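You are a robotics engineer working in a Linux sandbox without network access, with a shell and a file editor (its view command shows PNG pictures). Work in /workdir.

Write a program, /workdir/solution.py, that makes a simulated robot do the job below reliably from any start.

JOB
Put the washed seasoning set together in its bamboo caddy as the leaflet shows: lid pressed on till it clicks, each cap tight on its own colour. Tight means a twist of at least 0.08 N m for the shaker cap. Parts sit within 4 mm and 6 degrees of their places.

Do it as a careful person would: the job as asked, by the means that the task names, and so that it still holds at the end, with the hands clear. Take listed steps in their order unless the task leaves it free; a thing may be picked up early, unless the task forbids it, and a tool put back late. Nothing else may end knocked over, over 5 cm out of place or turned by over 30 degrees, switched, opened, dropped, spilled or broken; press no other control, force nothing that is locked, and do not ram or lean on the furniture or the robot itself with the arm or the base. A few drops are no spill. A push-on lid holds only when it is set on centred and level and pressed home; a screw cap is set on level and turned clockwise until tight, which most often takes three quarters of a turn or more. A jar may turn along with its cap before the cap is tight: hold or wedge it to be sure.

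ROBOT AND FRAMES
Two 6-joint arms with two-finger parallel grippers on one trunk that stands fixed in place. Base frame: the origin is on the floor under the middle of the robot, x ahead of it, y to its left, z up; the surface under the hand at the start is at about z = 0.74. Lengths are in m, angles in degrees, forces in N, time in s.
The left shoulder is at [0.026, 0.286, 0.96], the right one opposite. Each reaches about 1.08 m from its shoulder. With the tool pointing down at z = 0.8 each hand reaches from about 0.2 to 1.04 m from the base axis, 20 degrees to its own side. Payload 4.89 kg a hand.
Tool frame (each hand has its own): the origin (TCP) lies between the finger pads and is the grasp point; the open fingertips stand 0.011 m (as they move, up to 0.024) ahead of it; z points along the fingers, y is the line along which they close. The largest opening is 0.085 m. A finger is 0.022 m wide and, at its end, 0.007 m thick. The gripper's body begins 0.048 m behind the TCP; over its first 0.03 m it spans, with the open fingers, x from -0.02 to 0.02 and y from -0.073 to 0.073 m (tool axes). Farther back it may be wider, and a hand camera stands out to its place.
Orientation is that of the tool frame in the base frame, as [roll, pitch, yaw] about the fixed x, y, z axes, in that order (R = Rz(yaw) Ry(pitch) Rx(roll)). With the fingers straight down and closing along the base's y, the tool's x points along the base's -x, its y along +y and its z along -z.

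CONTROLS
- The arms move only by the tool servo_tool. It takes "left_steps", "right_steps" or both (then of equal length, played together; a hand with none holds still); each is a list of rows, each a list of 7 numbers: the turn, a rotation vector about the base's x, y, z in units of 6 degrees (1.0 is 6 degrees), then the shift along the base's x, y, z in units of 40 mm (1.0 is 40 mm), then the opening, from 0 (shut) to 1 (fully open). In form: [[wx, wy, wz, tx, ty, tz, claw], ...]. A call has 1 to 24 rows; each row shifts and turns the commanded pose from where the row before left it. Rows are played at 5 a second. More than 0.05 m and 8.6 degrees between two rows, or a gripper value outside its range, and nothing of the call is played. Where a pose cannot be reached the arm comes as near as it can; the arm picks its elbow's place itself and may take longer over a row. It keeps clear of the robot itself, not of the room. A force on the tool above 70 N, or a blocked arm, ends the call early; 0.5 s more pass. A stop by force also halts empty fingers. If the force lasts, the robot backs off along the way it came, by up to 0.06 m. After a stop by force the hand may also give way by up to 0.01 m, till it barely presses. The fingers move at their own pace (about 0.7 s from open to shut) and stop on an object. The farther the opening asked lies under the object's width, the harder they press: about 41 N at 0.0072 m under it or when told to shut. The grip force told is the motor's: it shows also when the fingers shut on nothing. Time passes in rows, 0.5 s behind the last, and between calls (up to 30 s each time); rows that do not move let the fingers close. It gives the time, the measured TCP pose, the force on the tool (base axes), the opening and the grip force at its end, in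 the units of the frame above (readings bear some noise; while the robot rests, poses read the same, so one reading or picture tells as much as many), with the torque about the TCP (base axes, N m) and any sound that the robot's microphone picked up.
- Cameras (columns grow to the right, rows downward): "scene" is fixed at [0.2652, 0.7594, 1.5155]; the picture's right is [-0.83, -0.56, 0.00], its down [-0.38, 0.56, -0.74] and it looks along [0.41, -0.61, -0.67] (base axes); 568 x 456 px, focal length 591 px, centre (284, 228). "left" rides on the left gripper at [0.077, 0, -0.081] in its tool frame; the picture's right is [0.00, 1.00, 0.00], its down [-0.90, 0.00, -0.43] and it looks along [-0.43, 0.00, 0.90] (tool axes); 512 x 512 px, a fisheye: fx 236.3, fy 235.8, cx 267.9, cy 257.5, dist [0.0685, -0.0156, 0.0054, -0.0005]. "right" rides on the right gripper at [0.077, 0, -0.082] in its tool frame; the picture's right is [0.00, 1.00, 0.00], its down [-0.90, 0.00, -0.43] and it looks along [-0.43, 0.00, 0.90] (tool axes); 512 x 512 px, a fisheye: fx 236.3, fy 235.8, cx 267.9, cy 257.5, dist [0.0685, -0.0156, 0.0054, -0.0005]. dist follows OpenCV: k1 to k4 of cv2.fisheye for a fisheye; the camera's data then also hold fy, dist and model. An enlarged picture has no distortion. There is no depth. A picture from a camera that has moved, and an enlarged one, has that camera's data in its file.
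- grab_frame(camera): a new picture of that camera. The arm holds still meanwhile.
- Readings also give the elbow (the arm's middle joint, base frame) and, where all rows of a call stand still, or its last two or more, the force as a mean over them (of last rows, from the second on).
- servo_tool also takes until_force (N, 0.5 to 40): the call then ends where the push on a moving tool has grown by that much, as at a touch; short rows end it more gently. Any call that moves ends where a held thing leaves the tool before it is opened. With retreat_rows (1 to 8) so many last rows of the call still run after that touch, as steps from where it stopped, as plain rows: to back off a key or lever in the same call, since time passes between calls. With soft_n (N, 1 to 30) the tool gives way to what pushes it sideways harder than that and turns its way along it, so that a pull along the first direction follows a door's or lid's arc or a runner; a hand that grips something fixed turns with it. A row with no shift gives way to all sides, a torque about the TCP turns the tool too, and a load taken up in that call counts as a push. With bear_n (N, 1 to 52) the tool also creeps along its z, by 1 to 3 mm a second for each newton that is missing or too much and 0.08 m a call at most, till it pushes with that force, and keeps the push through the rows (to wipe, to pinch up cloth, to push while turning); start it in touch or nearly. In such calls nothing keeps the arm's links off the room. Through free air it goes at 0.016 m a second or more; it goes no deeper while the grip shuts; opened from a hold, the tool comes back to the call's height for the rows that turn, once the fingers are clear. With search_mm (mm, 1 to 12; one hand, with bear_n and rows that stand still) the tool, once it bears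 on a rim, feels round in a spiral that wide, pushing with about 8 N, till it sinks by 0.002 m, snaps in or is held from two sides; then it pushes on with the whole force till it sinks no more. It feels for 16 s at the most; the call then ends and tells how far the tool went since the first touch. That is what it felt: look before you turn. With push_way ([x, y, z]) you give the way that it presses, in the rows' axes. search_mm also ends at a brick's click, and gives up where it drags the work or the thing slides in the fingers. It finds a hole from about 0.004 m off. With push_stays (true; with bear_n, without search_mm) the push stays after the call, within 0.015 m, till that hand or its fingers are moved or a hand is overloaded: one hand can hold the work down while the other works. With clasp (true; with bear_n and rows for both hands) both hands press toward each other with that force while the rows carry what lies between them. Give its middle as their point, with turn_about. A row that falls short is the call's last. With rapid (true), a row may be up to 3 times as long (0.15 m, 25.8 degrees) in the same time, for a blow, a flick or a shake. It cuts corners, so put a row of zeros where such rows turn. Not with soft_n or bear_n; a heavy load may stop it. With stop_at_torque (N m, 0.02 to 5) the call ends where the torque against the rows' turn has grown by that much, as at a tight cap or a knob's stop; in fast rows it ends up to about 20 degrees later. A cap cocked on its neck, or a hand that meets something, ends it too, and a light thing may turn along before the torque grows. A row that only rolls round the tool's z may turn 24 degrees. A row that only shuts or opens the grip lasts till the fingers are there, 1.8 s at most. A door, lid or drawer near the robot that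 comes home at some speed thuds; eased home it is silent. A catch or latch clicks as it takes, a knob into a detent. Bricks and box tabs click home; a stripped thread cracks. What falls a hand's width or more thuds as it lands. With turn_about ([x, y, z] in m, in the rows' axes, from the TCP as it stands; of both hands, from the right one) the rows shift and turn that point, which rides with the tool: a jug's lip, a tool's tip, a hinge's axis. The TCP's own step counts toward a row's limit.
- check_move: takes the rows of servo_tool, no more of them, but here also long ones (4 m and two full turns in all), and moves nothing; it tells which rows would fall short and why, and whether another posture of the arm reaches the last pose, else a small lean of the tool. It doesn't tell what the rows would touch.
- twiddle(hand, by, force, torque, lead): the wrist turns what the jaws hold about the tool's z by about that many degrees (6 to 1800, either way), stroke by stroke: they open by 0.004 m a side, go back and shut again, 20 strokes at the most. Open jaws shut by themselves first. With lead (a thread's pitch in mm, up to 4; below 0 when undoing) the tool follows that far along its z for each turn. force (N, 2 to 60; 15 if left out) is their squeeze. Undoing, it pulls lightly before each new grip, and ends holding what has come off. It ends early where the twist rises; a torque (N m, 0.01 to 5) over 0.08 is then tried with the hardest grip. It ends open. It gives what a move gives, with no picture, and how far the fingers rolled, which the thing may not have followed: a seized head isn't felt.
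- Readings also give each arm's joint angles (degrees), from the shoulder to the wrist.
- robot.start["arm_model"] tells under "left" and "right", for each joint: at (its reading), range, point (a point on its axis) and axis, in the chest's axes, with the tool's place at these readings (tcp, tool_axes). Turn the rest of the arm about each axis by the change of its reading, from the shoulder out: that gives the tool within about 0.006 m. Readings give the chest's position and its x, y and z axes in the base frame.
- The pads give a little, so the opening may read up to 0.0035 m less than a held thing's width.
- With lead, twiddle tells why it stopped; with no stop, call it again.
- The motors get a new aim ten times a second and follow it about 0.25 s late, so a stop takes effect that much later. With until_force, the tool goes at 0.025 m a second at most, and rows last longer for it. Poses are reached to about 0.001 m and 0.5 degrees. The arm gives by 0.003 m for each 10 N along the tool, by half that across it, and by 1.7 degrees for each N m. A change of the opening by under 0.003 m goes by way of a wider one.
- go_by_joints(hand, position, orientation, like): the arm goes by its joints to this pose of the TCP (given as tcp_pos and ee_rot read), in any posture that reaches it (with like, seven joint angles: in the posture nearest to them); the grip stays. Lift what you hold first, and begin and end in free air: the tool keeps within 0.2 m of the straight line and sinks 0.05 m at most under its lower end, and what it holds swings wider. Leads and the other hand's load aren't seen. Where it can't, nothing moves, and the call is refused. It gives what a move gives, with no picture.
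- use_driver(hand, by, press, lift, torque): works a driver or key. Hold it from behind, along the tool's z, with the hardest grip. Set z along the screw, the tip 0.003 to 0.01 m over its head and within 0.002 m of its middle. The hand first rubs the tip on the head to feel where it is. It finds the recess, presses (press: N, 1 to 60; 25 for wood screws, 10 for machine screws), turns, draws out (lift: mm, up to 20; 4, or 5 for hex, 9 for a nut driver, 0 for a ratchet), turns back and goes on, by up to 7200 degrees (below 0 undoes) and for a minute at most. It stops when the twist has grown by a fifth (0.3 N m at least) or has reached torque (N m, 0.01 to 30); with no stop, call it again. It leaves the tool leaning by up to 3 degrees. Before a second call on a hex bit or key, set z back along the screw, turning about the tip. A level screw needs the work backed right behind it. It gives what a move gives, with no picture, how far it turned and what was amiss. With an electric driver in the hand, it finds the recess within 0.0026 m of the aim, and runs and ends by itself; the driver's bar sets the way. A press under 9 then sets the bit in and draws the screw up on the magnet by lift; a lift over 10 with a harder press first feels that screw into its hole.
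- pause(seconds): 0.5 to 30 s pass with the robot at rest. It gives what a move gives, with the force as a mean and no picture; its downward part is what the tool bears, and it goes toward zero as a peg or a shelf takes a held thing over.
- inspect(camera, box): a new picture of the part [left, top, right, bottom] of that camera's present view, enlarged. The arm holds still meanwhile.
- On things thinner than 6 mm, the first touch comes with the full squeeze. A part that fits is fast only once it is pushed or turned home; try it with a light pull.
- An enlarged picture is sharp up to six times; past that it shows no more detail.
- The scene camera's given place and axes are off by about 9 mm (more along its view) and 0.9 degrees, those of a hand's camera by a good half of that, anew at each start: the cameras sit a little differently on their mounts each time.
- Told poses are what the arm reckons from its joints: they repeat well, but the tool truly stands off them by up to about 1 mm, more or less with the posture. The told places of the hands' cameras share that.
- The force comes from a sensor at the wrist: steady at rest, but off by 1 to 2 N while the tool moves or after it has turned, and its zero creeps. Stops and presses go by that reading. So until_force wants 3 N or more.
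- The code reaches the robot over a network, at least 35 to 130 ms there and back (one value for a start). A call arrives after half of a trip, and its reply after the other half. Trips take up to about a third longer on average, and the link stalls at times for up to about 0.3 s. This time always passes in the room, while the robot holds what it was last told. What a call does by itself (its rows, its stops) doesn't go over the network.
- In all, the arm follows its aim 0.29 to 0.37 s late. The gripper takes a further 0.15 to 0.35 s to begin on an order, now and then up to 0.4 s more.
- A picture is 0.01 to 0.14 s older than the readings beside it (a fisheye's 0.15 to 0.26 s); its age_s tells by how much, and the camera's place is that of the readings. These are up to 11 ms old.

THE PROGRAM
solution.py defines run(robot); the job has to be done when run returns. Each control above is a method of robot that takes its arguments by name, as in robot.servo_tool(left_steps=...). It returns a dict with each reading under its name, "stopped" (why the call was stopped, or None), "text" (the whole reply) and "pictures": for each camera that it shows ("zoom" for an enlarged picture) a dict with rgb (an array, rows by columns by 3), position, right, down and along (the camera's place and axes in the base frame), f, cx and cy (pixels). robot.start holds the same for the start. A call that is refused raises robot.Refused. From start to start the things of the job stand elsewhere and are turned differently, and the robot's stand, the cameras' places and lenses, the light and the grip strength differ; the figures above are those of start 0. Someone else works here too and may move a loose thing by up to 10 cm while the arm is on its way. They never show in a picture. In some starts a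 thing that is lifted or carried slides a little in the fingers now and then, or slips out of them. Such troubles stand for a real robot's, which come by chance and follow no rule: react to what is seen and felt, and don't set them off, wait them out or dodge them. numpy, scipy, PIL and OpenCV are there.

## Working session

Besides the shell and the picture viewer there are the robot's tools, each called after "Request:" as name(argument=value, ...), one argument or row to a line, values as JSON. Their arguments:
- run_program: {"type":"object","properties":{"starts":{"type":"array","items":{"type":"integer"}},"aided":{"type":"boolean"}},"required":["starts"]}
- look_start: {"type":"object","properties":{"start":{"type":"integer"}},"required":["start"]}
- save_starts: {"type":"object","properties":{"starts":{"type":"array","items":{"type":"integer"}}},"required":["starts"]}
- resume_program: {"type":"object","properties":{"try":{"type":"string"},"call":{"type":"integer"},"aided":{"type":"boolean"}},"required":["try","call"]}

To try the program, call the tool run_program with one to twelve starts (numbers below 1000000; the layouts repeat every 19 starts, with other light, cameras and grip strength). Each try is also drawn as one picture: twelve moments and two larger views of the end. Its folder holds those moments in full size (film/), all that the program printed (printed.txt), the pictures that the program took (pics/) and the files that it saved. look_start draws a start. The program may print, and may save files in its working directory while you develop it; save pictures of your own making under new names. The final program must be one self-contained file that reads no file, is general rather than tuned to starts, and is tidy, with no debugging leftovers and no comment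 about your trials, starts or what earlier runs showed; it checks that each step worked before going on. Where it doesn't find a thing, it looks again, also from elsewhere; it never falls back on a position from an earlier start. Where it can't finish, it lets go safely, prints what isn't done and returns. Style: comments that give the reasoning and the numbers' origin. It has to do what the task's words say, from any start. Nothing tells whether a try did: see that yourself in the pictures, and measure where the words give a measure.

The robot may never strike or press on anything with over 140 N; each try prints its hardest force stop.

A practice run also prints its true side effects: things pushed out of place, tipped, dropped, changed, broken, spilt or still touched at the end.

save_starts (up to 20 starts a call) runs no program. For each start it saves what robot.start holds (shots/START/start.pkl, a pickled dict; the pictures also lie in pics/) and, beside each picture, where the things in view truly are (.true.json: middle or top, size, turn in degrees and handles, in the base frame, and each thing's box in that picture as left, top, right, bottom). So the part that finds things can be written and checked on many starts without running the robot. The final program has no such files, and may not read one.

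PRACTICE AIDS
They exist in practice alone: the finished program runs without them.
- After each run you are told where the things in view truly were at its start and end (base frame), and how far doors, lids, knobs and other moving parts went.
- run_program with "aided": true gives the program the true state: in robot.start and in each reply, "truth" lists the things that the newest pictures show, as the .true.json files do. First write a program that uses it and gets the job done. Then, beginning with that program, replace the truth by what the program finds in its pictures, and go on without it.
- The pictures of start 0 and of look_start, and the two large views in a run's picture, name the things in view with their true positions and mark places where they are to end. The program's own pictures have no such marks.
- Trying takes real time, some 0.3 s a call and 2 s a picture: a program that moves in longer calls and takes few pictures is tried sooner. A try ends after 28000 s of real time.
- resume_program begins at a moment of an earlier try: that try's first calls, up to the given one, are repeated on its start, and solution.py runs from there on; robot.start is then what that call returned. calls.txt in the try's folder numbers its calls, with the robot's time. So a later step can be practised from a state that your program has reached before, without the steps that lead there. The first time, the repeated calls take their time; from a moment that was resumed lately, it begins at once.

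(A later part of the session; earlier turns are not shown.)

```bash
cd /workdir && cat src/a_head.py src/b_shape.py src/c_parts.py
```

```text
"""Assembles the seasoning set in its bamboo caddy."""

import collections
import contextlib
import functools
import itertools
from dataclasses import dataclass, replace

import cv2
import numpy as np
from scipy.optimize import least_squares
from scipy.spatial.transform import Rotation

MM = 0.001
UP = np.array([0.0, 0.0, 1.0])
HANDS = ("left", "right")


# ---------------------------------------------------------------- poses (4 x 4 matrices)

def shift(x=0.0, y=0.0, z=0.0):
    pose = np.eye(4)
    pose[:3, 3] = x, y, z
    return pose


def turn(axis, degrees):
    i, j = {"x": (1, 2), "y": (2, 0), "z": (0, 1)}[axis]
    cos, sin = np.cos(np.radians(degrees)), np.sin(np.radians(degrees))
    pose = np.eye(4)
    pose[i, i], pose[i, j], pose[j, i], pose[j, j] = cos, -sin, sin, cos
    return pose


def upright(x, y, z, yaw):
    return shift(x, y, z) @ turn("z", yaw)


def swung(pose, centre, degrees):
    """The pose turned about the plumb line through a point."""
    return shift(*centre) @ turn("z", degrees) @ shift(*-centre) @ pose


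def inverse(pose):
    back = np.eye(4)
    back[:3, :3] = pose[:3, :3].T
    back[:3, 3] = -pose[:3, 3] @ pose[:3, :3]
    return back


def carry(pose, points):
    """Points given in a frame, as seen from that frame's parent."""
    return np.asarray(points) @ pose[:3, :3].T + pose[:3, 3]


def nudged(pose, change):
    """The pose shifted by change[:3] and turned on the spot by the rotation vector change[3:]."""
    new = pose.copy()
    new[:3, :3] = cv2.Rodrigues(np.array(change[3:], float))[0] @ pose[:3, :3]
    new[:3, 3] += change[:3]
    return new


def change_between(old, new):
    spin = Rotation.from_matrix(new[:3, :3] @ old[:3, :3].T).as_rotvec()
    return np.r_[new[:3, 3] - old[:3, 3], spin]


def yaw_of(pose):
    return np.degrees(np.arctan2(pose[1, 0] - pose[0, 1], pose[0, 0] + pose[1, 1]))


def tilt_of(pose):
    return np.degrees(np.arccos(np.clip(pose[2, 2], -1, 1)))


def wrapped(degrees, period=360.0):
    return (degrees + period / 2) % period - period / 2


def length(vectors):
    return np.linalg.norm(vectors, axis=-1)


def unit(vectors):
    return vectors / (length(vectors)[..., None] + 1e-15)


def apart(one, other):
    """Horizontal distance between two poses."""
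    return length(one[:2, 3] - other[:2, 3])


# ---------------------------------------------------------------- shapes

def oblong(width, depth, corner, z, x=0.0, y=0.0):
    """A ring of points, anticlockwise, round a rectangle with rounded corners."""
    points = []
    for quarter, (sx, sy) in enumerate([(1, 1), (-1, 1), (-1, -1), (1, -1)]):
        for angle in np.radians(90 * quarter + np.linspace(0, 90, 5 if corner else 1)):
            points.append([x + sx * (width / 2 - corner) + corner * np.cos(angle),
                           y + sy * (depth / 2 - corner) + corner * np.sin(angle), z])
    return np.array(points)


def square(width, corner, z, x=0.0, y=0.0):
    return oblong(width, width, corner, z, x, y)


def circle(width, z, x=0.0, y=0.0, corners=36):
    angles = np.linspace(0, 2 * np.pi, corners, endpoint=False)
    return np.c_[x + width / 2 * np.cos(angles), y + width / 2 * np.sin(angles), np.full(corners, z)]


def closed(*rings):
    """A skin over these rings, with both ends shut."""
    first, last = (np.tile(ring.mean(axis=0), (len(ring), 1)) for ring in (rings[0], rings[-1]))
    return [first, *rings, last]


def tube(*rings):
    """A skin over these rings that runs back into itself."""
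    return [*rings, *rings[:2]]


class Shape:
    """A thing's surface, given in mm: it tells which of its edges an eye sees and what it hides.

    A skin is a list of rings, from the bottom up the outside and down the inside. Clear skins
    hide nothing. A mark is a printed outline, anticlockwise as seen from outside.
    """

    def __init__(self, solid=(), clear=(), marks=(), spacing=2.0, clear_spacing=2.0):
        edges, triangles = [], []
        for rings, opaque in [(r, True) for r in solid] + [(r, False) for r in clear]:
            here = np.array(rings) * MM
            ahead = np.roll(here, -1, axis=1)
            faces = unit(np.cross(ahead[1:] - here[:-1], here[1:] - ahead[:-1]))
            edges.append((here[1:-1], ahead[1:-1], faces[:-1], faces[1:], opaque))
            edges.append((here[:-1], here[1:], np.roll(faces, 1, axis=1), faces, opaque))
            if opaque:
                triangles.append(np.stack([here[:-1], ahead[:-1], ahead[1:]], 2).reshape(-1, 3, 3))
                triangles.append(np.stack([here[:-1], ahead[1:], here[1:]], 2).reshape(-1, 3, 3))
        for outline in marks:
            here = np.array(outline) * MM
            face = np.tile(unit(np.cross(here[1] - here[0], here[2] - here[1])), (len(here), 1))
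            edges.append((here, np.roll(here, -1, axis=0), face, face, None))

        samples = []
        for *columns, opaque in edges:
            for start, end, one, other in zip(*(c.reshape(-1, 3) for c in columns)):
                fold = one @ other
                if length(end - start) < 0.05 * MM or (fold > 0.9999 and opaque is not None):
                    continue
                # A fold of over 60 degrees shows by its shading; a chamfer only as an outline.
                shows = opaque is None or (opaque and fold < 0.5)
                count = max(1, round(length(end - start) / MM / (clear_spacing if opaque is False else spacing)))
                for share in (np.arange(count) + 0.5) / count:
                    samples.append([*(start + share * (end - start)), *unit(end - start), *one, *other, shows])
        samples = np.array(samples)
        self.points, self.tangents = samples[:, 0:3], samples[:, 3:6]
        self.faces, self.shows = samples[:, 6:12].reshape(-1, 2, 3), samples[:, 12] > 0
        triangles = np.concatenate(triangles) if triangles else np.zeros((0, 3, 3))
        area = length(np.cross(triangles[:, 1] - triangles[:, 0], triangles[:, 2] - triangles[:, 0]))
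        self.triangles = triangles[area > 1e-9]

    def hides(self, eye, points):
        """Which points lie behind the solid skins, for an eye; all in the shape's frame."""
        rays = np.float32(points - eye)
        a, b, c = (self.triangles - eye).transpose(1, 0, 2)
        volume = np.sum(np.cross(a, b) * c, axis=1)
        a, b, c, volume = (v[volume < -1e-13] for v in (a, b, c, volume))
        # Each ray as a sum of the rays to a triangle's corners: it passes through the triangle
        # if all three shares are positive, and ends behind it if they add up to more than one.
        shares = [rays @ np.float32(np.cross(p, q).T / volume) for p, q in ((b, c), (c, a), (a, b))]
        beyond = np.float32(1 + 0.4 * MM / length(rays))[:, None]
        return np.any((shares[0] > 0) & (shares[1] > 0) & (shares[2] > 0) & (sum(shares) > beyond), axis=1)

    def edges_seen(self, eye):
        """Indices of the edge points that show to an eye, which is given in the shape's frame."""
        facing = np.einsum("nfk,nk->nf", self.faces, eye - self.points) > 0
        seen = np.flatnonzero((facing[:, 0] != facing[:, 1]) | (self.shows & facing[:, 0]))
        return seen[~self.hides(eye, self.points[seen])]


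# ---------------------------------------------------------------- the set and the hand
# Sizes are in mm, measured on the parts. Each part's frame lies in the middle of its foot, z up.

TABLE = 0.74
TUB_POCKET = -36.4       # along the caddy's x, which points from the tub to the shakers
SHAKER_POCKETS = 85.6
POCKET_FLOOR = 8.0
CUP_BAR = 1.8            # a cup's cross bar lies this far off its middle
# The leaflet's view from above has the tub on the left, green in front and red at the back.
POCKET_OF = {"green": -64.0, "yellow": 0.0, "red": 64.0}


def caddy_shape():
    width, depth, top, split = 238.9, 195.9, 23.5, 50.0
    skins = [[oblong(width - 2, depth - 2, 0, 0), oblong(width - 1, depth - 1, 0, 0),
              oblong(width, depth, 0, top), oblong(width - 1, depth - 1, 0, top)]]
    # The top is cut into one field for each pocket. The pockets' floors lie in shadow and are left out.
    fields = [(oblong(width / 2 + split, depth, 0, top, (split - width / 2) / 2), 142.8, TUB_POCKET, 0.0)]
    for y in POCKET_OF.values():
        border = oblong(width / 2 - split, depth / 3, 0, top, (split + width / 2) / 2, np.sign(y) * depth / 3)
        fields.append((border, 44.0, SHAKER_POCKETS, y))
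    for border, size, x, y in fields:
        skins.append([border, square(size, 0, top, x, y), square(size, 0, POCKET_FLOOR, x, y)])
    return Shape(skins, spacing=3)


def tub_shape():
    boss = closed(square(21.2, 1.5, 4.4), square(21.2, 1.5, 9), square(19.2, 0.5, 10))
    wall = tube(square(140.4, 15.9, 4), square(140.4, 15.9, 71.8), square(135.2, 13.3, 71.8), square(134.6, 13, 3.3))
    floor = closed(square(138.4, 15, 0), square(140.4, 15.9, 4))
    # The white boss is the one strong feature, so it gets as many points as the faint walls.
    return Shape([boss], [wall, floor], spacing=0.6, clear_spacing=7)


def well_shape():
    return Shape([tube(square(29.5, 4.2, 0), square(29.5, 4.2, 46), square(25.2, 1.5, 46),
                       square(23.6, 0.7, 45.2), square(23.6, 0.7, 0))], spacing=1.5)


def cup_shape():
    def ring(inset, z):
        """The notch for the well is at -x, -y, the round corner opposite."""
        half, notch = 32.55 - inset, inset - 17.45
        corner = square(2 * half, 12.7 - inset, z)[:5]
        return np.r_[corner, [[-half, half, z], [-half, notch, z], [notch, notch, z],
                              [notch, -half, z], [half, -half, z]]]

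    bar = closed(oblong(62, 3, 0, 28, y=CUP_BAR), oblong(62, 3, 0, 48, y=CUP_BAR))
    return Shape([closed(ring(1, 0), ring(0, 3), ring(0, 49.8), ring(2.3, 49.8), ring(2.3, 2)), bar])


def dipper_shape():
    bowl = closed(circle(20, 0), circle(20, 14), circle(14, 14), circle(14, 2))
    handle = closed(oblong(3.2, 9.7, 0, 10, 6.45), oblong(3.2, 9.7, 0, 59.8, 6.45))
    return Shape([bowl, handle], spacing=1.2)


def frame_shape():
    return Shape([tube(square(133, 12.5, 0), square(134, 13, 6), square(144.4, 18, 6), square(144.4, 18, 9),
                       square(142.4, 17, 10), square(124.5, 8.2, 10), square(124.5, 8.2, 0))], spacing=3)


def lid_shape():
    knob = closed(circle(28, 10.5), circle(28, 31), circle(24, 33))
    plate = closed(square(140.1, 15.7, 7), square(140.1, 15.7, 10))
    skirt = tube(square(120.5, 8.5, 0), square(123, 8.7, 2.5), square(123, 8.7, 7.2),
                 square(117.2, 6, 7.2), square(117.2, 6, 0))
    return Shape([knob], [plate, skirt], spacing=1.2, clear_spacing=6)


def shaker_shape():
    neck = closed(circle(29.9, 67.7), circle(29.9, 79.4), circle(26.9, 80.9))
    glass = closed(square(39.5, 5, 0), square(42, 5.5, 3), square(42, 5.5, 62.4), square(33, 5.5, 67.7))
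    marks = [circle(2.6, 81.05, x, y, corners=8) for x, y, _ in circle(14.1, 0, corners=6)]
    # A label with a white band on each of the four sides.
    for side, (low, high) in itertools.product((0, 90, 180, 270), ((21.2, 53.2), (30.7, 43.7))):
        corners = [[21.15, -15.1, low], [21.15, 15.1, low], [21.15, 15.1, high], [21.15, -15.1, high]]
        marks.append(carry(turn("z", side), corners))
    return Shape([neck, glass], marks=marks)


def cap_shape():
    return Shape([closed(circle(37.3, 0, corners=60), circle(37.1, 15.9, corners=60),
                         circle(35.1, 16.9, corners=60))])


def leaflet_shape():
    return Shape([closed(oblong(4, 430, 0, 0), oblong(4, 430, 0, 306))], spacing=6)


PAD_HALF_WIDTH = 11.0
FULLY_OPEN = 85.0
DOWN = turn("y", 180)


def fingertip(opening):
    """How far the tips stand ahead of the TCP (mm): each finger swings on a 57.5 mm link."""
    return np.sqrt(57.5 ** 2 - (opening / 2 - 5.5) ** 2) - 33.2


def hand_skins(opening):
    """The gripper at this opening (mm), as slabs along the tool's x."""
    def slab(outline, front, back, side=1):
        outline = cv2.convexHull(np.float32(outline) * np.float32([side, 1]))[:, 0]
        return closed(*(np.c_[np.full(len(outline), x), outline] for x in (back, front)))

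    def link(*joints):
        return np.concatenate([circle(14.5, 0, y, z, corners=8)[:, :2] for y, z in joints])

    y, z = opening / 2, fingertip(opening)
    swing = np.radians(40 - 6.8) - np.arcsin((y - 5.5) / 57.5)
    crank = 30.6 + 31.7 * np.cos(swing), -83.5 + 31.7 * np.sin(swing)
    knuckle, heel = (y + 7.7, z - 44.5), (y + 25.7, z - 51)
    finger = [([(y, z), (y + 7.5, z), (y + 7.5, z - 38), (y, z - 38)], PAD_HALF_WIDTH + 0.3),
              ([(y + 7, z - 3), (y + 12, z - 4), (y + 15, z - 15), (y + 15, z - 45), (y + 7, z - 45)], 7.5),
              (link(knuckle, heel), 14), (link(knuckle, (13.2, -77.5)), 19), (link(heel, crank), 19)]
    skins = [slab(outline, half, -half, side) for outline, half in finger for side in (1, -1)]
    return skins + [slab([(-20, -62), (20, -62), (42, -80), (42, -100), (-42, -100), (-42, -80)], 24, -24)]


@functools.lru_cache(maxsize=None)
def hand_shape(opening):
    return Shape(hand_skins(opening), spacing=5)


@functools.lru_cache(maxsize=None)
def hand_points(opening):
    """Points all over the gripper, its camera and the wrist, for clearance checks."""
    camera = [square(36, 8, z, 82) for z in (-76, -94, -112)]
    cable_box = [square(30, 5, z, -42) for z in (-85, -125)]
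    wrist = [circle(84, z, corners=16) for z in range(-100, -301, -25)]
    return np.r_[hand_shape(opening).points, np.concatenate(camera + cable_box + wrist) * MM]


@dataclass(frozen=True)
class Grip:
    """A way to pinch an upright part from above (mm and degrees, in the part's frame)."""
    width: float
    low: float              # the fingers reach down to here ...
    top: float              # ... on faces that end here
    gap: float              # room at each pad while the fingers are open
    every: int              # the grip repeats round the part at this angle
    x: float = 0.0          # the spot between the pads
    y: float = 0.0
    yaw: float = 0.0        # at 0 the fingers close along the part's y
    most_lean: int = 45     # about the closing line, which keeps the pads flat on the faces
    cost: float = 0.0       # how much less it is liked, in degrees of lean


@dataclass(frozen=True)
class Patch:
    """Seen from above, a thing shows this colour between two radii at about this height (mm)."""
    colour: str             # None: the colour of the single part
    inner: float
    outer: float
    height: float


@dataclass(frozen=True, eq=False)
class Kind:
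    """What things of one sort have in common."""
    shape: Shape
    blocks: tuple           # room taken: (width, depth, corner radius, height, wall or None) in mm
    period: int             # it looks the same after this turn; 0 if it is round
    patch: Patch = None
    grips: tuple = ()
    paint: tuple = ()       # spots that tell its colour: poses whose z points out of the surface

    @property
    def height(self):
        return max(block[3] for block in self.blocks) * MM

    def hull(self):
        return np.concatenate([oblong(w, d, r, z) for w, d, r, h, _ in self.blocks for z in (0, h)]) * MM

    def radius(self):
        return length(self.hull[:, :2]).max()

    def alike(self, pose):
        """All poses in which it looks the same as in this one."""
        return [pose @ turn("z", yaw) for yaw in range(0, 360, self.period or 15)]

    def nearest_alike(self, pose, wanted):
        """Of the poses in which it looks the same, the one that is turned most like `wanted`."""
        yaw = yaw_of(inverse(pose) @ wanted)
        return pose @ turn("z", yaw - wrapped(yaw, self.period) if self.period else yaw)


LABEL_SPOTS = tuple(turn("z", side) @ shift(21.15 * MM, y * MM, z * MM) @ turn("y", 90)
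                    for side in (0, 90, 180, 270) for y in (-10, -5, 0, 5, 10) for z in (26, 48.5))
CAP_SPOTS = tuple(shift(*point * MM) for point in circle(20, 16.9, corners=12))

CADDY = Kind(caddy_shape(), ((239, 196, 0, 24, None),), 360, Patch("bamboo", 0, 110, 24))
LEAFLET = Kind(leaflet_shape(), ((4, 430, 0, 306, None),), 360)
TUB = Kind(tub_shape(), ((140.4, 140.4, 16, 72, 2.7),), 90, Patch("white", 0, 11, 10),
           (Grip(2.7, 44, 72, 7, 90, y=68.8, most_lean=30),))
WELL = Kind(well_shape(), ((29.5, 29.5, 4, 46, None),), 90, Patch("orange", 0, 19, 25),
            (Grip(29.5, 29, 46, 5, 90),))
CUP = Kind(cup_shape(), ((65, 65, 0, 50, None),), 360, Patch("white", 0, 38, 30),
           (Grip(3, 32, 48, 4, 360, y=CUP_BAR, most_lean=35),
            Grip(2.3, 33, 50, 4, 180, y=31.4, most_lean=15, cost=8),
            Grip(65, 28, 50, 5, 90, cost=4)))
DIPPER = Kind(dipper_shape(), ((20, 20, 10, 60, None),), 360, Patch("lime", 0, 11, 12),
              (Grip(3.2, 48.5, 60, 5, 360, x=6.45, yaw=90, most_lean=15),
               Grip(3.2, 36, 56, 5, 360, x=6.45, yaw=90),
               Grip(9.7, 36, 56, 5, 360, x=6.45, cost=8)))
FRAME = Kind(frame_shape(), ((144.4, 144.4, 18, 10, 10),), 90, Patch("orange", 63, 82, 8),
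             (Grip(10, 1.5, 10, 4, 90, y=67.2, most_lean=20),))
LID = Kind(lid_shape(), ((140, 140, 16, 10, None), (28, 28, 14, 33, None)), 90, Patch("orange", 0, 15, 26),
           (Grip(28, 13, 31, 7, 15, most_lean=35),))
SHAKER = Kind(shaker_shape(), ((42, 42, 5, 66, None), (30, 30, 15, 81, None)), 90, Patch("white", 0, 15, 78),
              (Grip(42, 45, 62, 4.5, 90), Grip(30, 68.5, 80, 5, 15, most_lean=30, cost=12)), LABEL_SPOTS)
CAP = Kind(cap_shape(), ((37, 37, 18.5, 17, None),), 0, Patch(None, 0, 19, 12),
           (Grip(37, 3, 16, 5, 15, most_lean=40),), CAP_SPOTS)


@dataclass(eq=False)
class Thing:
    name: str
    kind: Kind
    base: "Thing" = None        # what it sits in or on in the finished set
    seats: tuple = ()           # its right poses in that thing's frame
    depth: float = 0.0          # how far above its seat it can first touch anything (m)
    proud: float = 0.0          # how far above its seat it rests until it is pressed or screwed home (m)
    colour: str = None
    pose: np.ndarray = None     # where it was last seen
    found: bool = False         # False while it has to be looked for
    seated: bool = False
    mishaps: tuple = ()         # the hand's poses on it with which something went wrong

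    @property
    def hull(self):
        return carry(self.pose, self.kind.hull)

    def distance(self, points):
        """From each point to the room that the thing takes; negative inside it."""
        local = carry(inverse(self.pose), points) / MM
        nearest = np.inf
        for width, depth, corner, height, wall in self.kind.blocks:
            beyond = np.abs(local[..., :2]) - [width / 2 - corner, depth / 2 - corner]
            aside = length(np.maximum(beyond, 0)) + np.minimum(beyond.max(axis=-1), 0) - corner
            if wall:
                aside = np.abs(aside + wall / 2) - wall / 2
            above = np.abs(local[..., 2] - height / 2) - height / 2
            outside = np.hypot(np.maximum(aside, 0), np.maximum(above, 0))
            nearest = np.minimum(nearest, outside + np.minimum(np.maximum(aside, above), 0))
        return nearest * MM

    def rests_at(self, goal, high=0.0):
        """Whether it is at that pose, or up to `high` above it, by a stricter rule than the job's 4 mm and 6 degrees."""
        off = inverse(goal) @ self.kind.nearest_alike(self.pose, goal)
        return (length(off[:2, 3]) < 3 * MM and -3 * MM < off[2, 3] < high + 3 * MM
                and tilt_of(off) < 3 and abs(yaw_of(off)) < 5)


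def leaflet_steps(caddy):
    """The parts in the leaflet's order, with their seats."""
    def at(x, y, z):
        return (shift(x * MM, y * MM, z * MM),)

    tub = Thing("tub", TUB, caddy, at(TUB_POCKET, 0, POCKET_FLOOR), 16 * MM)
    well = Thing("dipper well", WELL, tub, at(0, 0, 4), 68 * MM)
    # 33.6 mm shares out the 5 mm that two cups leave in the tub between its walls and the middle.
    corners = tuple(turn("z", yaw) @ at(33.6, 33.6, 4.3)[0] for yaw in (0, 90, 180, 270))
    cups = [Thing("corner cup", CUP, tub, corners, 68 * MM) for _ in corners]
    # The well is an open tube, so the dipper stands on the tub's boss, its handle toward the shakers.
    dipper = Thing("dipper", DIPPER, well, at(0, 0, 6), 44 * MM)
    frame = Thing("seal frame", FRAME, tub, at(0, 0, 66), 6 * MM)
    lid = Thing("lid", LID, frame, at(0, 0, 3.3), 7 * MM, proud=2 * MM)
    shakers = [Thing(f"{colour} shaker", SHAKER, caddy, at(SHAKER_POCKETS, y, POCKET_FLOOR), 16 * MM, colour=colour)
               for colour, y in POCKET_OF.items()]
    caps = [Thing(f"{shaker.colour} cap", CAP, shaker, at(0, 0, 68.7), 12 * MM, proud=4 * MM, colour=shaker.colour)
            for shaker in shakers]
    return [tub, well, *cups, dipper, frame, lid, *shakers, *caps]
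```

```bash
cd /workdir && cat src/d_view.py src/e_find.py src/f_arm.py
```

```text
# ---------------------------------------------------------------- pictures

class View:
    """One picture with its camera. `tool` is the hand's pose, `mount` the camera's on the hand."""

    def __init__(self, picture, tool, mount, opening):
        self.lens, self.tool, self.opening = picture, tool, opening
        self.mount = mount  #dev
        self.pose = tool @ mount
        self.eye = self.pose[:3, 3]
        self.rgb = np.float32(picture["rgb"])
        # Brightness and two colour differences. Shadows only change the first, so colour counts more.
        self.tones = self.rgb @ np.float32([[0.33, 1.0, 0.5], [0.34, -1.0, 0.5], [0.33, 0.0, -1.0]])

    def pixels(self, points):
        """Where points of the base frame show in the picture."""
        local = carry(inverse(self.pose), points)
        lens, across, depth = self.lens, local[..., :2], local[..., 2:]
        if "dist" in lens:
            radius = length(across)[..., None] + 1e-12
            angle = np.minimum(np.arctan2(radius, depth), 1.6)
            across = across / radius * angle * np.polyval([*lens["dist"][::-1], 1.0], angle ** 2)
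        else:
            across = across / np.maximum(depth, 1e-3)
        return across * [lens["f"], lens.get("fy", lens["f"])] + [lens["cx"], lens["cy"]]

    def holds(self, pixels, border=3):
        """Which pixels lie in the picture; a fisheye's corners are black beyond 1.15 f."""
        inside = np.all((pixels > border) & (pixels < np.array(self.rgb.shape[1::-1]) - 1 - border), axis=-1)
        if "dist" in self.lens:
            inside &= length(pixels - [self.lens["cx"], self.lens["cy"]]) < 1.15 * self.lens["f"]
        return inside

    def sees(self, points, covers=()):
        """Which points are in the picture, hidden neither by the hand nor by the things in `covers`."""
        seen = self.holds(self.pixels(points))
        for shape, place in [(hand_shape(self.opening), self.tool), *((c.kind.shape, c.pose) for c in covers)]:
            back = inverse(place)
            seen[seen] = ~shape.hides(carry(back, self.eye), carry(back, points[seen]))
        return seen

    def in_front(self, kind, pose, things):
        """Those of the things that may stand between the camera and a thing at that pose."""
        line = np.linspace(self.eye, carry(pose, [0, 0, kind.height / 2]), 30)
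        return [thing for thing in things if thing.distance(line).min() < np.hypot(kind.radius, kind.height / 2)]

    def scale_at(self, point):
        """Pixels for each metre at that point."""
        slopes = (self.pixels(point + MM * np.eye(3)) - self.pixels(point)) / MM
        return np.sqrt(np.sum(slopes ** 2) / 2)


def sample(image, pixels):
    """Bilinear look-up at an array of (column, row) pairs of any shape."""
    flat = np.float32(pixels).reshape(-1, 2)
    rows = -(-len(flat) // 1024)
    padded = np.resize(flat, (max(rows, 1), 1024, 2))
    found = cv2.remap(image, padded, None, cv2.INTER_LINEAR, borderMode=cv2.BORDER_REPLICATE)
    return found.reshape(padded.size // 2, -1)[:len(flat)].reshape(pixels.shape[:-1] + image.shape[2:])


class Outline:
    """The edge points of a shape that a view should show, given the things that may cover them."""

    def __init__(self, view, shape, pose, covers=()):
        seen = shape.edges_seen(carry(inverse(pose), view.eye))
        points = carry(pose, shape.points[seen])
        pixels = view.pixels(points)
        along = view.pixels(points + 0.1 * MM * shape.tangents[seen] @ pose[:3, :3].T) - pixels
        keep = view.sees(points, covers)
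        self.share_seen = keep.mean()
        self.scale = view.scale_at(points[keep].mean(axis=0)) if keep.any() else 1.0
        keep &= length(along) > 0.02 * MM * self.scale      # not edges that point at the camera
        self.view, self.points, self.pixels = view, shape.points[seen[keep]], pixels[keep]
        self.normals = unit(along[keep])[:, ::-1] * [1, -1]

    def find_edges(self, reach):
        """Notes the six sharpest steps in the picture across each point, within reach (m)."""
        steps = np.arange(-int(reach * self.scale) - 4, int(reach * self.scale) + 5)
        line = self.pixels[:, None] + steps[None, :, None] * self.normals[:, None]
        aside = self.normals[:, None, ::-1] * [-1.5, 1.5]
        left, middle, right = (sample(self.view.tones, line + side * aside) for side in (-1, 0, 1))
        profile = (left + middle + right) / 3
        across = length(profile[:, 3:-1] - profile[:, 1:-3] + 0.5 * (profile[:, 4:] - profile[:, :-4])) / 4
        lengthwise = length((right - left)[:, 1:-3] + (right - left)[:, 2:-2] + (right - left)[:, 3:-1]) / 9
        before, peak, after = across[:, :-2], across[:, 1:-1], across[:, 2:]
        # An edge that runs the wrong way, or a step as weak as the grain, doesn't count.
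        valid = (peak > before) & (peak >= after) & (peak > 1.0) & (lengthwise[:, 1:-1] < 0.5 * peak + 0.5)
        valid &= self.view.holds(line[:, 3:-3], border=2)
        place = steps[3:-3] + 0.5 * (before - after) / np.minimum(before - 2 * peak + after, -1e-6)
        best = np.argsort(-peak * valid, axis=1)[:, :6]
        strength = np.take_along_axis(peak * valid, best, 1)
        self.offsets = np.take_along_axis(np.where(valid, place, 0), best, 1)
        # Sharpening leaves weak echoes beside a strong edge: they are weighed against it.
        self.weights = strength ** 2 / (strength ** 2 + 2.0 ** 2 + (0.3 * strength[:, :1]) ** 2)

    def moved(self, pose):
        """How far (px) each point has moved across its edge at another pose."""
        return np.sum((self.view.pixels(carry(pose, self.points)) - self.pixels) * self.normals, axis=1)

    def pull(self, moved, blur):
        """How far (px) the steps within about `blur` px draw each point, and how surely."""
        gaps = self.offsets - moved[..., None]
        odds = self.weights * np.exp(-0.5 * (gaps / blur) ** 2)
        total = odds.sum(axis=-1)
        return (odds * gaps).sum(axis=-1) / (total + 1e-12), total / (total + 0.1)

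    def slopes(self, pose):
        """How the points move across their edges with each of a pose's six changes."""
        return np.stack([self.moved(nudged(pose, step)) / 1e-5 for step in 1e-5 * np.eye(6)], axis=1)

    def weight(self, blur):
        """Neighbouring points err alike, so a whole outline counts as no more than eight readings."""
        return 8 / max(len(self.points), 50) / blur ** 2


# ---------------------------------------------------------------- finding things

def slack(aside, up, tilt, yaw):
    """Six changes, as columns, by which a standing thing's pose may well be off (mm and degrees)."""
    return np.diag([aside * MM, aside * MM, up * MM, *np.radians([tilt, tilt, yaw])])


STANDING = slack(3, 0.5, 0.2, 5)
FROM_AFAR = slack(3, 4, 0.6, 5)     # allows for a camera whose place on the hand is only as told


def fit(view, shape, pose, give, reach=3 * MM, covers=()):
    """The pose within reach that fits a picture best, and the share of the edges found there.

    Thin walls show as pairs of edges, and a fit can settle on the wrong one of a pair. So the
    first round sets out from 60 poses spread over the slack `give`, and the best one goes on.
    """
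    first = pose
    tried = np.random.default_rng(0).normal(size=(60, 6)) * np.linspace(0, 1, 60)[:, None]
    for span in (reach, max(reach / 4, 0.8 * MM), 0.6 * MM):
        outline = Outline(view, shape, pose, covers)
        if len(outline.points) < 25:
            return pose, 0.0
        outline.find_edges(span)
        slopes = outline.slopes(pose) @ give
        strayed = np.linalg.solve(give, change_between(first, pose))
        finest = max(0.2 * MM * outline.scale, 0.7)
        for blur in np.geomspace(max(0.3 * span * outline.scale, finest), finest, 8):
            gaps, sure = outline.pull(tried @ slopes.T, blur)
            weighted = slopes.T * sure[:, None] * outline.weight(blur)
            wanted = weighted @ gaps[..., None] - (strayed + tried)[..., None]
            tried = tried + np.linalg.solve(weighted @ slopes + np.eye(6), wanted)[..., 0]
        _, sure = outline.pull(tried @ slopes.T, finest)
        best = np.argmax(sure.mean(axis=1) - 0.005 * length(strayed + tried) ** 2)
        pose, share = nudged(pose, give @ tried[best]), np.mean(sure[best] > 0.5)
        tried = np.zeros((1, 6))
    return pose, share


@functools.lru_cache(maxsize=8)
def edge_directions(view, blur):
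    """For each pixel the cosine and sine of twice the edge's angle, fading out where there is none."""
    smooth = cv2.GaussianBlur(view.tones, None, max(0.7, 0.5 * blur))
    gx, gy = (cv2.Sobel(smooth, cv2.CV_32F, dx, 1 - dx, scale=1 / 8) for dx in (1, 0))
    xx, yy, xy = (cv2.GaussianBlur(np.sum(a * b, axis=2), None, 0.7 * blur) for a, b in ((gx, gx), (gy, gy), (gx, gy)))
    return np.float32(np.dstack([xx - yy, 2 * xy]) / (xx + yy + 3.0 / max(blur, 1) ** 2)[..., None])


def search(view, kind, pose, radius, swing, give, covers=()):
    """Slides and turns a shape round a pose; returns the best fit and its share of edges."""
    middle = carry(pose, [0, 0, kind.height / 2])
    step = max(1.5 * MM, 1.6 / view.scale_at(middle), radius / 12)
    directions = edge_directions(view, round(0.8 * step * view.scale_at(middle), 1))
    ticks = step * np.arange(-round(radius / step), round(radius / step) + 1)
    moves = np.array([(x, y, 0) for x in ticks for y in ticks if np.hypot(x, y) <= radius + step / 2])
    swing = min(swing, kind.period / 2 if abs(pose[2, 2]) > 0.9 else 180)
    lever = length((carry(pose, kind.hull) - middle)[:, :2]).max()
    found = []
    for yaw in np.linspace(-swing, swing, 1 + 2 * int(np.ceil(np.radians(swing) * lever / (2 * step)))):
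        turned = swung(pose, middle, yaw)
        outline = Outline(view, kind.shape, turned, covers)
        if len(outline.points) < 25:
            continue
        some = np.linspace(0, len(outline.points) - 1, min(120, len(outline.points))).astype(int)
        nx, ny = outline.normals[some].T
        there = sample(directions, view.pixels(carry(turned, outline.points[some]) + moves[:, None]))
        scores = (there[..., 0] @ (nx * nx - ny * ny) + there[..., 1] @ (2 * nx * ny)) / len(some)
        found.append((scores.max(), shift(*moves[np.argmax(scores)]) @ turned))
    found.sort(key=lambda item: -item[0])
    fits = [fit(view, kind.shape, guess, give, 2 * step, covers) for _, guess in found[:3]]
    return max(fits, key=lambda item: item[1], default=(pose, 0.0))


# The parts' hues (degrees) in light that shows the cups white. The table then has TABLE_COLOUR.
HUES = {"red": 4, "orange": 17, "bamboo": 36, "yellow": 43, "lime": 100, "green": 130}
TABLE_COLOUR = np.float32([0.82, 1.0, 0.9])
NEAREST, FARTHEST = 0.42, 1.25      # the stretch of x in which things are looked for


def table_grid(view, height, spacing):
    """Points of a level plane within 0.4 m to either side of the camera."""
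    xs, ys = np.arange(NEAREST, FARTHEST, spacing), view.eye[1] + np.arange(-0.4, 0.4, spacing)
    return np.dstack([*np.meshgrid(xs, ys), np.full((len(ys), len(xs)), height)])


def colour_gains(view):
    """Factors that undo a camera's colour cast, from a view in which the table prevails."""
    points = table_grid(view, TABLE, 0.02).reshape(-1, 3)
    points = points[(np.abs(points[:, 0] - (NEAREST + FARTHEST) / 2) < 0.2) & view.sees(points)]
    return TABLE_COLOUR / np.maximum(np.median(sample(view.rgb, view.pixels(points)), axis=0), 1)


def hue_saturation_value(rgb):
    return np.moveaxis(cv2.cvtColor(np.float32(rgb), cv2.COLOR_RGB2HSV), -1, 0)


def colour_spots(view, gains, patch, colour, level):
    """Places (x, y) where a thing on that level might show such a patch, the likeliest first."""
    spacing = max(2.0, patch.outer / 16)
    points = table_grid(view, level + patch.height * MM, spacing * MM)
    pixels = view.pixels(points)
    hue, saturation, value = hue_saturation_value(sample(cv2.GaussianBlur(view.rgb, None, 0.7), pixels) * gains)
    if colour == "white":
        likeness = np.exp(-(saturation / 0.12) ** 2) * np.minimum(value / 2, 1)
    else:
        likeness = np.exp(-(wrapped(hue - HUES[colour]) / 16) ** 2) * np.minimum(saturation * value / 0.5, 1)
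    # The colour has to fill the patch and to stop at a band of 15 mm along its border.
    ticks = spacing * np.arange(-int((patch.outer + 20) / spacing), int((patch.outer + 20) / spacing) + 1)
    radius = np.hypot(*np.meshgrid(ticks, ticks))
    beyond = np.maximum(radius - patch.outer, patch.inner - radius)
    inside, band = beyond <= 0, (beyond > 5) & (beyond < 20)
    scores = cv2.filter2D(np.float32(likeness * view.holds(pixels)), -1, inside / inside.sum() - band / band.sum())
    # Beyond 42 degrees from straight down, things hide each other too much.
    scores[length(points[..., :2] - view.eye[:2]) > 0.9 * (view.eye[2] - TABLE)] = 0
    while scores.max() > 0.13:
        best = points[np.unravel_index(np.argmax(scores), scores.shape)]
        scores[length(points - best) < (patch.outer + 10) * MM] = 0
        yield best[:2]


def colour_of(view, gains, kind, pose, covers):
    """Which of the set's three colours a cap or a shaker has; None if too little of it shows."""
    spots = pose @ np.array(kind.paint)
    points = spots[:, :3, 3]
    facing = np.sum(spots[:, :3, 2] * unit(view.eye - points), axis=1) > 0.15
    points = points[facing & view.sees(points, covers)]
    if len(points) < 5:
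        return None
    hues = hue_saturation_value(sample(cv2.GaussianBlur(view.rgb, None, 1), view.pixels(points))[None] * gains)[0]
    misses = {colour: np.median(np.abs(wrapped(hues - HUES[colour]))) for colour in POCKET_OF}
    note("    hues", np.median(wrapped(hues - 60)) + 60)  #dev
    return min(misses, key=misses.get)


def candidates(view, gains, thing, known):
    """Poses at which the thing may stand in a wide view from above, the best fitting first."""
    kind, patch = thing.kind, thing.kind.patch
    fits = []
    for x, y in itertools.islice(colour_spots(view, gains, patch, patch.colour or thing.colour, TABLE), 40):
        guess = shift(x, y, TABLE)
        covers = view.in_front(kind, guess, known)
        taken = any(other.distance([x, y, TABLE + MM]) < 0 for other in known)
        if taken or not view.sees(carry(guess, [[0, 0, patch.height * MM]]), covers)[0]:
            continue
        fits.append(search(view, kind, guess, (8 + 0.4 * patch.outer) * MM, 180, FROM_AFAR, covers))
        if len(fits) == 8:
            break
    # In a wide view the real thing shows 0.6 of its edges or more.
    return [pose for pose, share in sorted(fits, key=lambda item: -item[1]) if share > 0.5]


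def true_mount(told, sightings):
    """The camera's place on the hand at which all sightings of one standing thing agree.

    A sighting is the tool's pose and the thing's pose as the camera saw it. Also returns where
    the thing stands and the largest distance by which a sighting still disagrees.
    """
    def misses(values):
        mount, standing = nudged(told, values[:6]), upright(*values[6:8], TABLE, values[8])
        return np.array([change_between(standing, tool @ mount @ seen) for tool, seen in sightings])

    def weighed(values):
        # A sighting's place is good to about 0.3 mm. Its slant mostly repeats what was assumed.
        return (misses(values) / np.diag(slack(0.3, 0.4, 2, 0.2))).ravel()

    first = sightings[0][0] @ told @ sightings[0][1]
    best = least_squares(weighed, np.r_[np.zeros(6), first[:2, 3], yaw_of(first)], x_scale="jac").x
    note("    misses", (misses(best) * [1e3, 1e3, 1e3, 57, 57, 57]).round(1).tolist())  #dev
    return nudged(told, best[:6]), upright(*best[6:8], TABLE, best[8]), length(misses(best)[:, :3]).max()


# ---------------------------------------------------------------- the arms

class Trouble(Exception):
    """A step did not go as it should."""


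class GiveUp(Exception):
    """The job cannot be finished."""


class Arm:
    """One arm with its gripper and camera. Openings are in mm."""

    def __init__(self, robot, side, readings):
        self.robot, self.side, self.readings = robot, side, readings
        self.sign = 1 if side == "left" else -1
        self.bias = np.zeros(6)                   # how the readings differ from the poses that come with pictures
        self.aim = self.pose                      # the commanded pose, from which rows count
        self.claw = min(self.opening, FULLY_OPEN)
        self.told_mount = self.mount = inverse(self.pose) @ camera_pose(robot.start["pictures"][side])
        self.calibrated = False

        model = robot.start["arm_model"][side]
        joints = np.array(model["point"]) + readings["chest position"]
        hinge = np.array(model["axis"][1])
        self.base = joints[0]
        self.sidestep = (joints[6] - joints[0]) @ hinge
        self.wrist_link = (joints[6] - joints[5]) @ model["axis"][5] * self.sign
        self.tool_length = abs((model["tcp"] - np.array(model["point"][5])) @ model["axis"][6])
        # Upper arm and forearm, less 6 mm, which keeps the elbow bent by 14 degrees or more.
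        self.span = sum(length(np.cross(joints[k + 1] - joints[k], hinge)) for k in (2, 3)) - 6 * MM

    @property
    def pose(self):
        pose = shift(*self.readings[f"{self.side}_tcp_pos"])
        pose[:3, :3] = Rotation.from_euler("xyz", self.readings[f"{self.side}_ee_rot"], degrees=True).as_matrix()
        return nudged(pose, -self.bias)

    @property
    def opening(self):
        return self.readings[f"{self.side}_opening"] / MM

    @property
    def force(self):
        return np.array(self.readings[f"{self.side}_ft_force"])

    @property
    def twist(self):
        """The torque about the plumb line, positive where it opposes a clockwise turn."""
        return self.readings[f"{self.side}_ft_torque"][2]

    def grips(self, width):
        """Whether the fingers have shut on something that wide; the pads give by up to 3.5 mm."""
        return max(width - 4, 1.0) < self.opening < width + 3

    def posture(self, poses):
        """For tool poses: the reach to spare (m), the last joint's angle and the arm's heading (degrees)."""
        wrist = poses[..., :3, 3] - self.tool_length * poses[..., :3, 2] - self.base
        heading = np.arctan2(wrist[..., 1], wrist[..., 0]) - np.arcsin(self.sidestep / length(wrist[..., :2]))
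        hinge = np.stack([-np.sin(heading), np.cos(heading), 0 * heading], axis=-1)
        link = unit(np.cross(poses[..., :3, 2], hinge))
        spare = self.span - length(wrist - self.wrist_link * link - self.sidestep * hinge)
        roll = np.arctan2(-np.sum(poses[..., :3, 1] * link, axis=-1), -np.sum(poses[..., :3, 0] * link, axis=-1))
        return spare, np.degrees(roll), np.degrees(heading)

    def reaches(self, poses, spare=0.0):
        """The last joint ends at 175 degrees; 10 are kept for corrections."""
        left, roll, _ = self.posture(poses)
        return (left >= spare) & (np.abs(roll) <= 165)

    def line(self, start, goal, step=0.04, ease=True):
        """Poses for the rows of a straight move. The hand rolls the way that its last joint allows."""
        ends = []
        for pose in (start, goal):
            lean = np.cross(-UP, pose[:3, 2])
            lean = unit(lean) * np.arctan2(length(lean), -pose[2, 2])
            _, roll, heading = self.posture(pose)
            yaw = yaw_of(nudged(pose, np.r_[0, 0, 0, -lean]) @ DOWN)
            ends.append(np.r_[pose[:3, 3], lean, np.radians(roll + heading + wrapped(yaw - roll - heading))])
        way = ends[1] - ends[0]
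        rows = max(length(way[:3]) / step, (length(way[3:6]) + abs(way[6])) / np.radians(7.5), 1)
        pace = np.ones(int(np.ceil(rows)))
        if ease and rows > 1:
            pace = np.convolve(pace, [1, 1, 1])
        between = ends[0] + np.outer(np.cumsum(pace) / pace.sum(), way)
        return [nudged(turn("z", np.degrees(state[6])) @ DOWN, state[:6]) for state in between]

    def drawn_in(self, pose):
        """The pose, moved toward the shoulder as far as is needed to reach it."""
        for _ in range(3):
            inward = unit((self.base - pose[:3, 3]) * [1, 1, 0])
            pose = shift(*inward * max(0.0, -self.posture(pose)[0])) @ pose
        return pose

    def match_readings(self, poses, cameras):
        """Brings the readings in line with the cameras' poses, which differ from them by up to 1 mm.

        The pairs are spread evenly round the hand's axis. So their mean difference is the part
        that is fixed in the room, and what remains turns with the hand and belongs to the mount.
        """
        pairs = list(zip(poses, cameras))
        bias = np.mean([change_between(camera @ inverse(self.told_mount), pose) for pose, camera in pairs], axis=0)
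        rest = [change_between(self.told_mount, inverse(nudged(pose, -bias)) @ camera) for pose, camera in pairs]
        self.told_mount = nudged(self.told_mount, np.mean(rest, axis=0))
        self.bias, self.aim = self.bias + bias, nudged(self.aim, -bias)

    def call(self, control, **arguments):
        try:
            reply = getattr(self.robot, control)(**arguments)
        except self.robot.Refused as refusal:
            raise Trouble(f"{control} was refused: {refusal}") from refusal
        self.readings.update(reply)
        return reply

    def play(self, poses, may_stop=False, **options):
        """Moves through the poses, one row each, and returns the last reply."""
        for first in range(0, len(poses), 24):
            part = [self.drawn_in(pose) for pose in poses[first:first + 24]]
            changes = map(change_between, [self.aim, *part], part)
            rows = [np.r_[np.degrees(c[3:]) / 6, c[:3] / 0.04, self.claw / FULLY_OPEN].tolist() for c in changes]
            reply = self.call("servo_tool", **{f"{self.side}_steps": rows}, **options)
            short = "out of reach" in reply["text"]
            self.aim = self.pose if reply["stopped"] or short else part[-1]
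            if short or (reply["stopped"] and not may_stop):
                raise Trouble(reply["stopped"] or f"the {self.side} hand could not reach its aim")
            if reply["stopped"]:
                break
        return reply

    def move(self, goal, step=0.04):
        return self.play(self.line(self.aim, goal, step))

    def rise(self, height, step=0.015):
        return self.move(shift(z=height) @ self.aim, step)

    def feel(self, goal, force=4.0, step=0.004):
        """Moves slowly until it meets something; tells whether it did."""
        poses = self.line(self.aim, goal, step, ease=False)
        return bool(self.play(poses, may_stop=True, until_force=force)["stopped"])

    def settle(self):
        """Waits in free air: pictures are up to 0.26 s older than the pose that comes with them."""
        self.call("pause", seconds=0.5)
        off = change_between(self.aim, self.pose)
        # More than the arm's own 1 mm and 0.5 degrees: a stop or a push has changed the command.
        if length(off[:3]) > 1.0 * MM or length(off[3:]) > np.radians(0.6):
            self.aim = self.pose

    def set_claw(self, opening):
        self.claw = float(np.clip(opening, 0, FULLY_OPEN))
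        return self.play([self.aim] * 2)

    def look(self, points=None):
        """A picture from the hand's camera, enlarged round these points if they lie close enough together."""
        opening = round(max(self.opening, 0))
        picture = None
        if points is not None:
            whole = View(self.robot.start["pictures"][self.side], self.pose, self.mount, opening)
            pixels = whole.pixels(points)
            low, high, size = pixels.min(axis=0), pixels.max(axis=0), whole.rgb.shape[0]
            # No finer than the sharp six times; a wide box would be stretched at its edges and gain nothing.
            half = max((high - low).max() / 2 + 8, size / 12)
            if half < size / 3.6:
                middle = np.clip((low + high) / 2, half, size - half)
                box = [int(round(value)) for value in (*(middle - half), *(middle + half))]
                picture = self.call("inspect", camera=self.side, box=box)["pictures"]["zoom"]
        if picture is None:
            picture = self.call("grab_frame", camera=self.side)["pictures"][self.side]
        return View(picture, camera_pose(picture) @ inverse(self.told_mount), self.mount, opening)


def camera_pose(picture):
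    pose = shift(*picture["position"])
    axes = np.c_[picture["right"], picture["down"], picture["along"]]
    pose[:3, :3] = Rotation.from_matrix(axes).as_matrix()
    return pose
```

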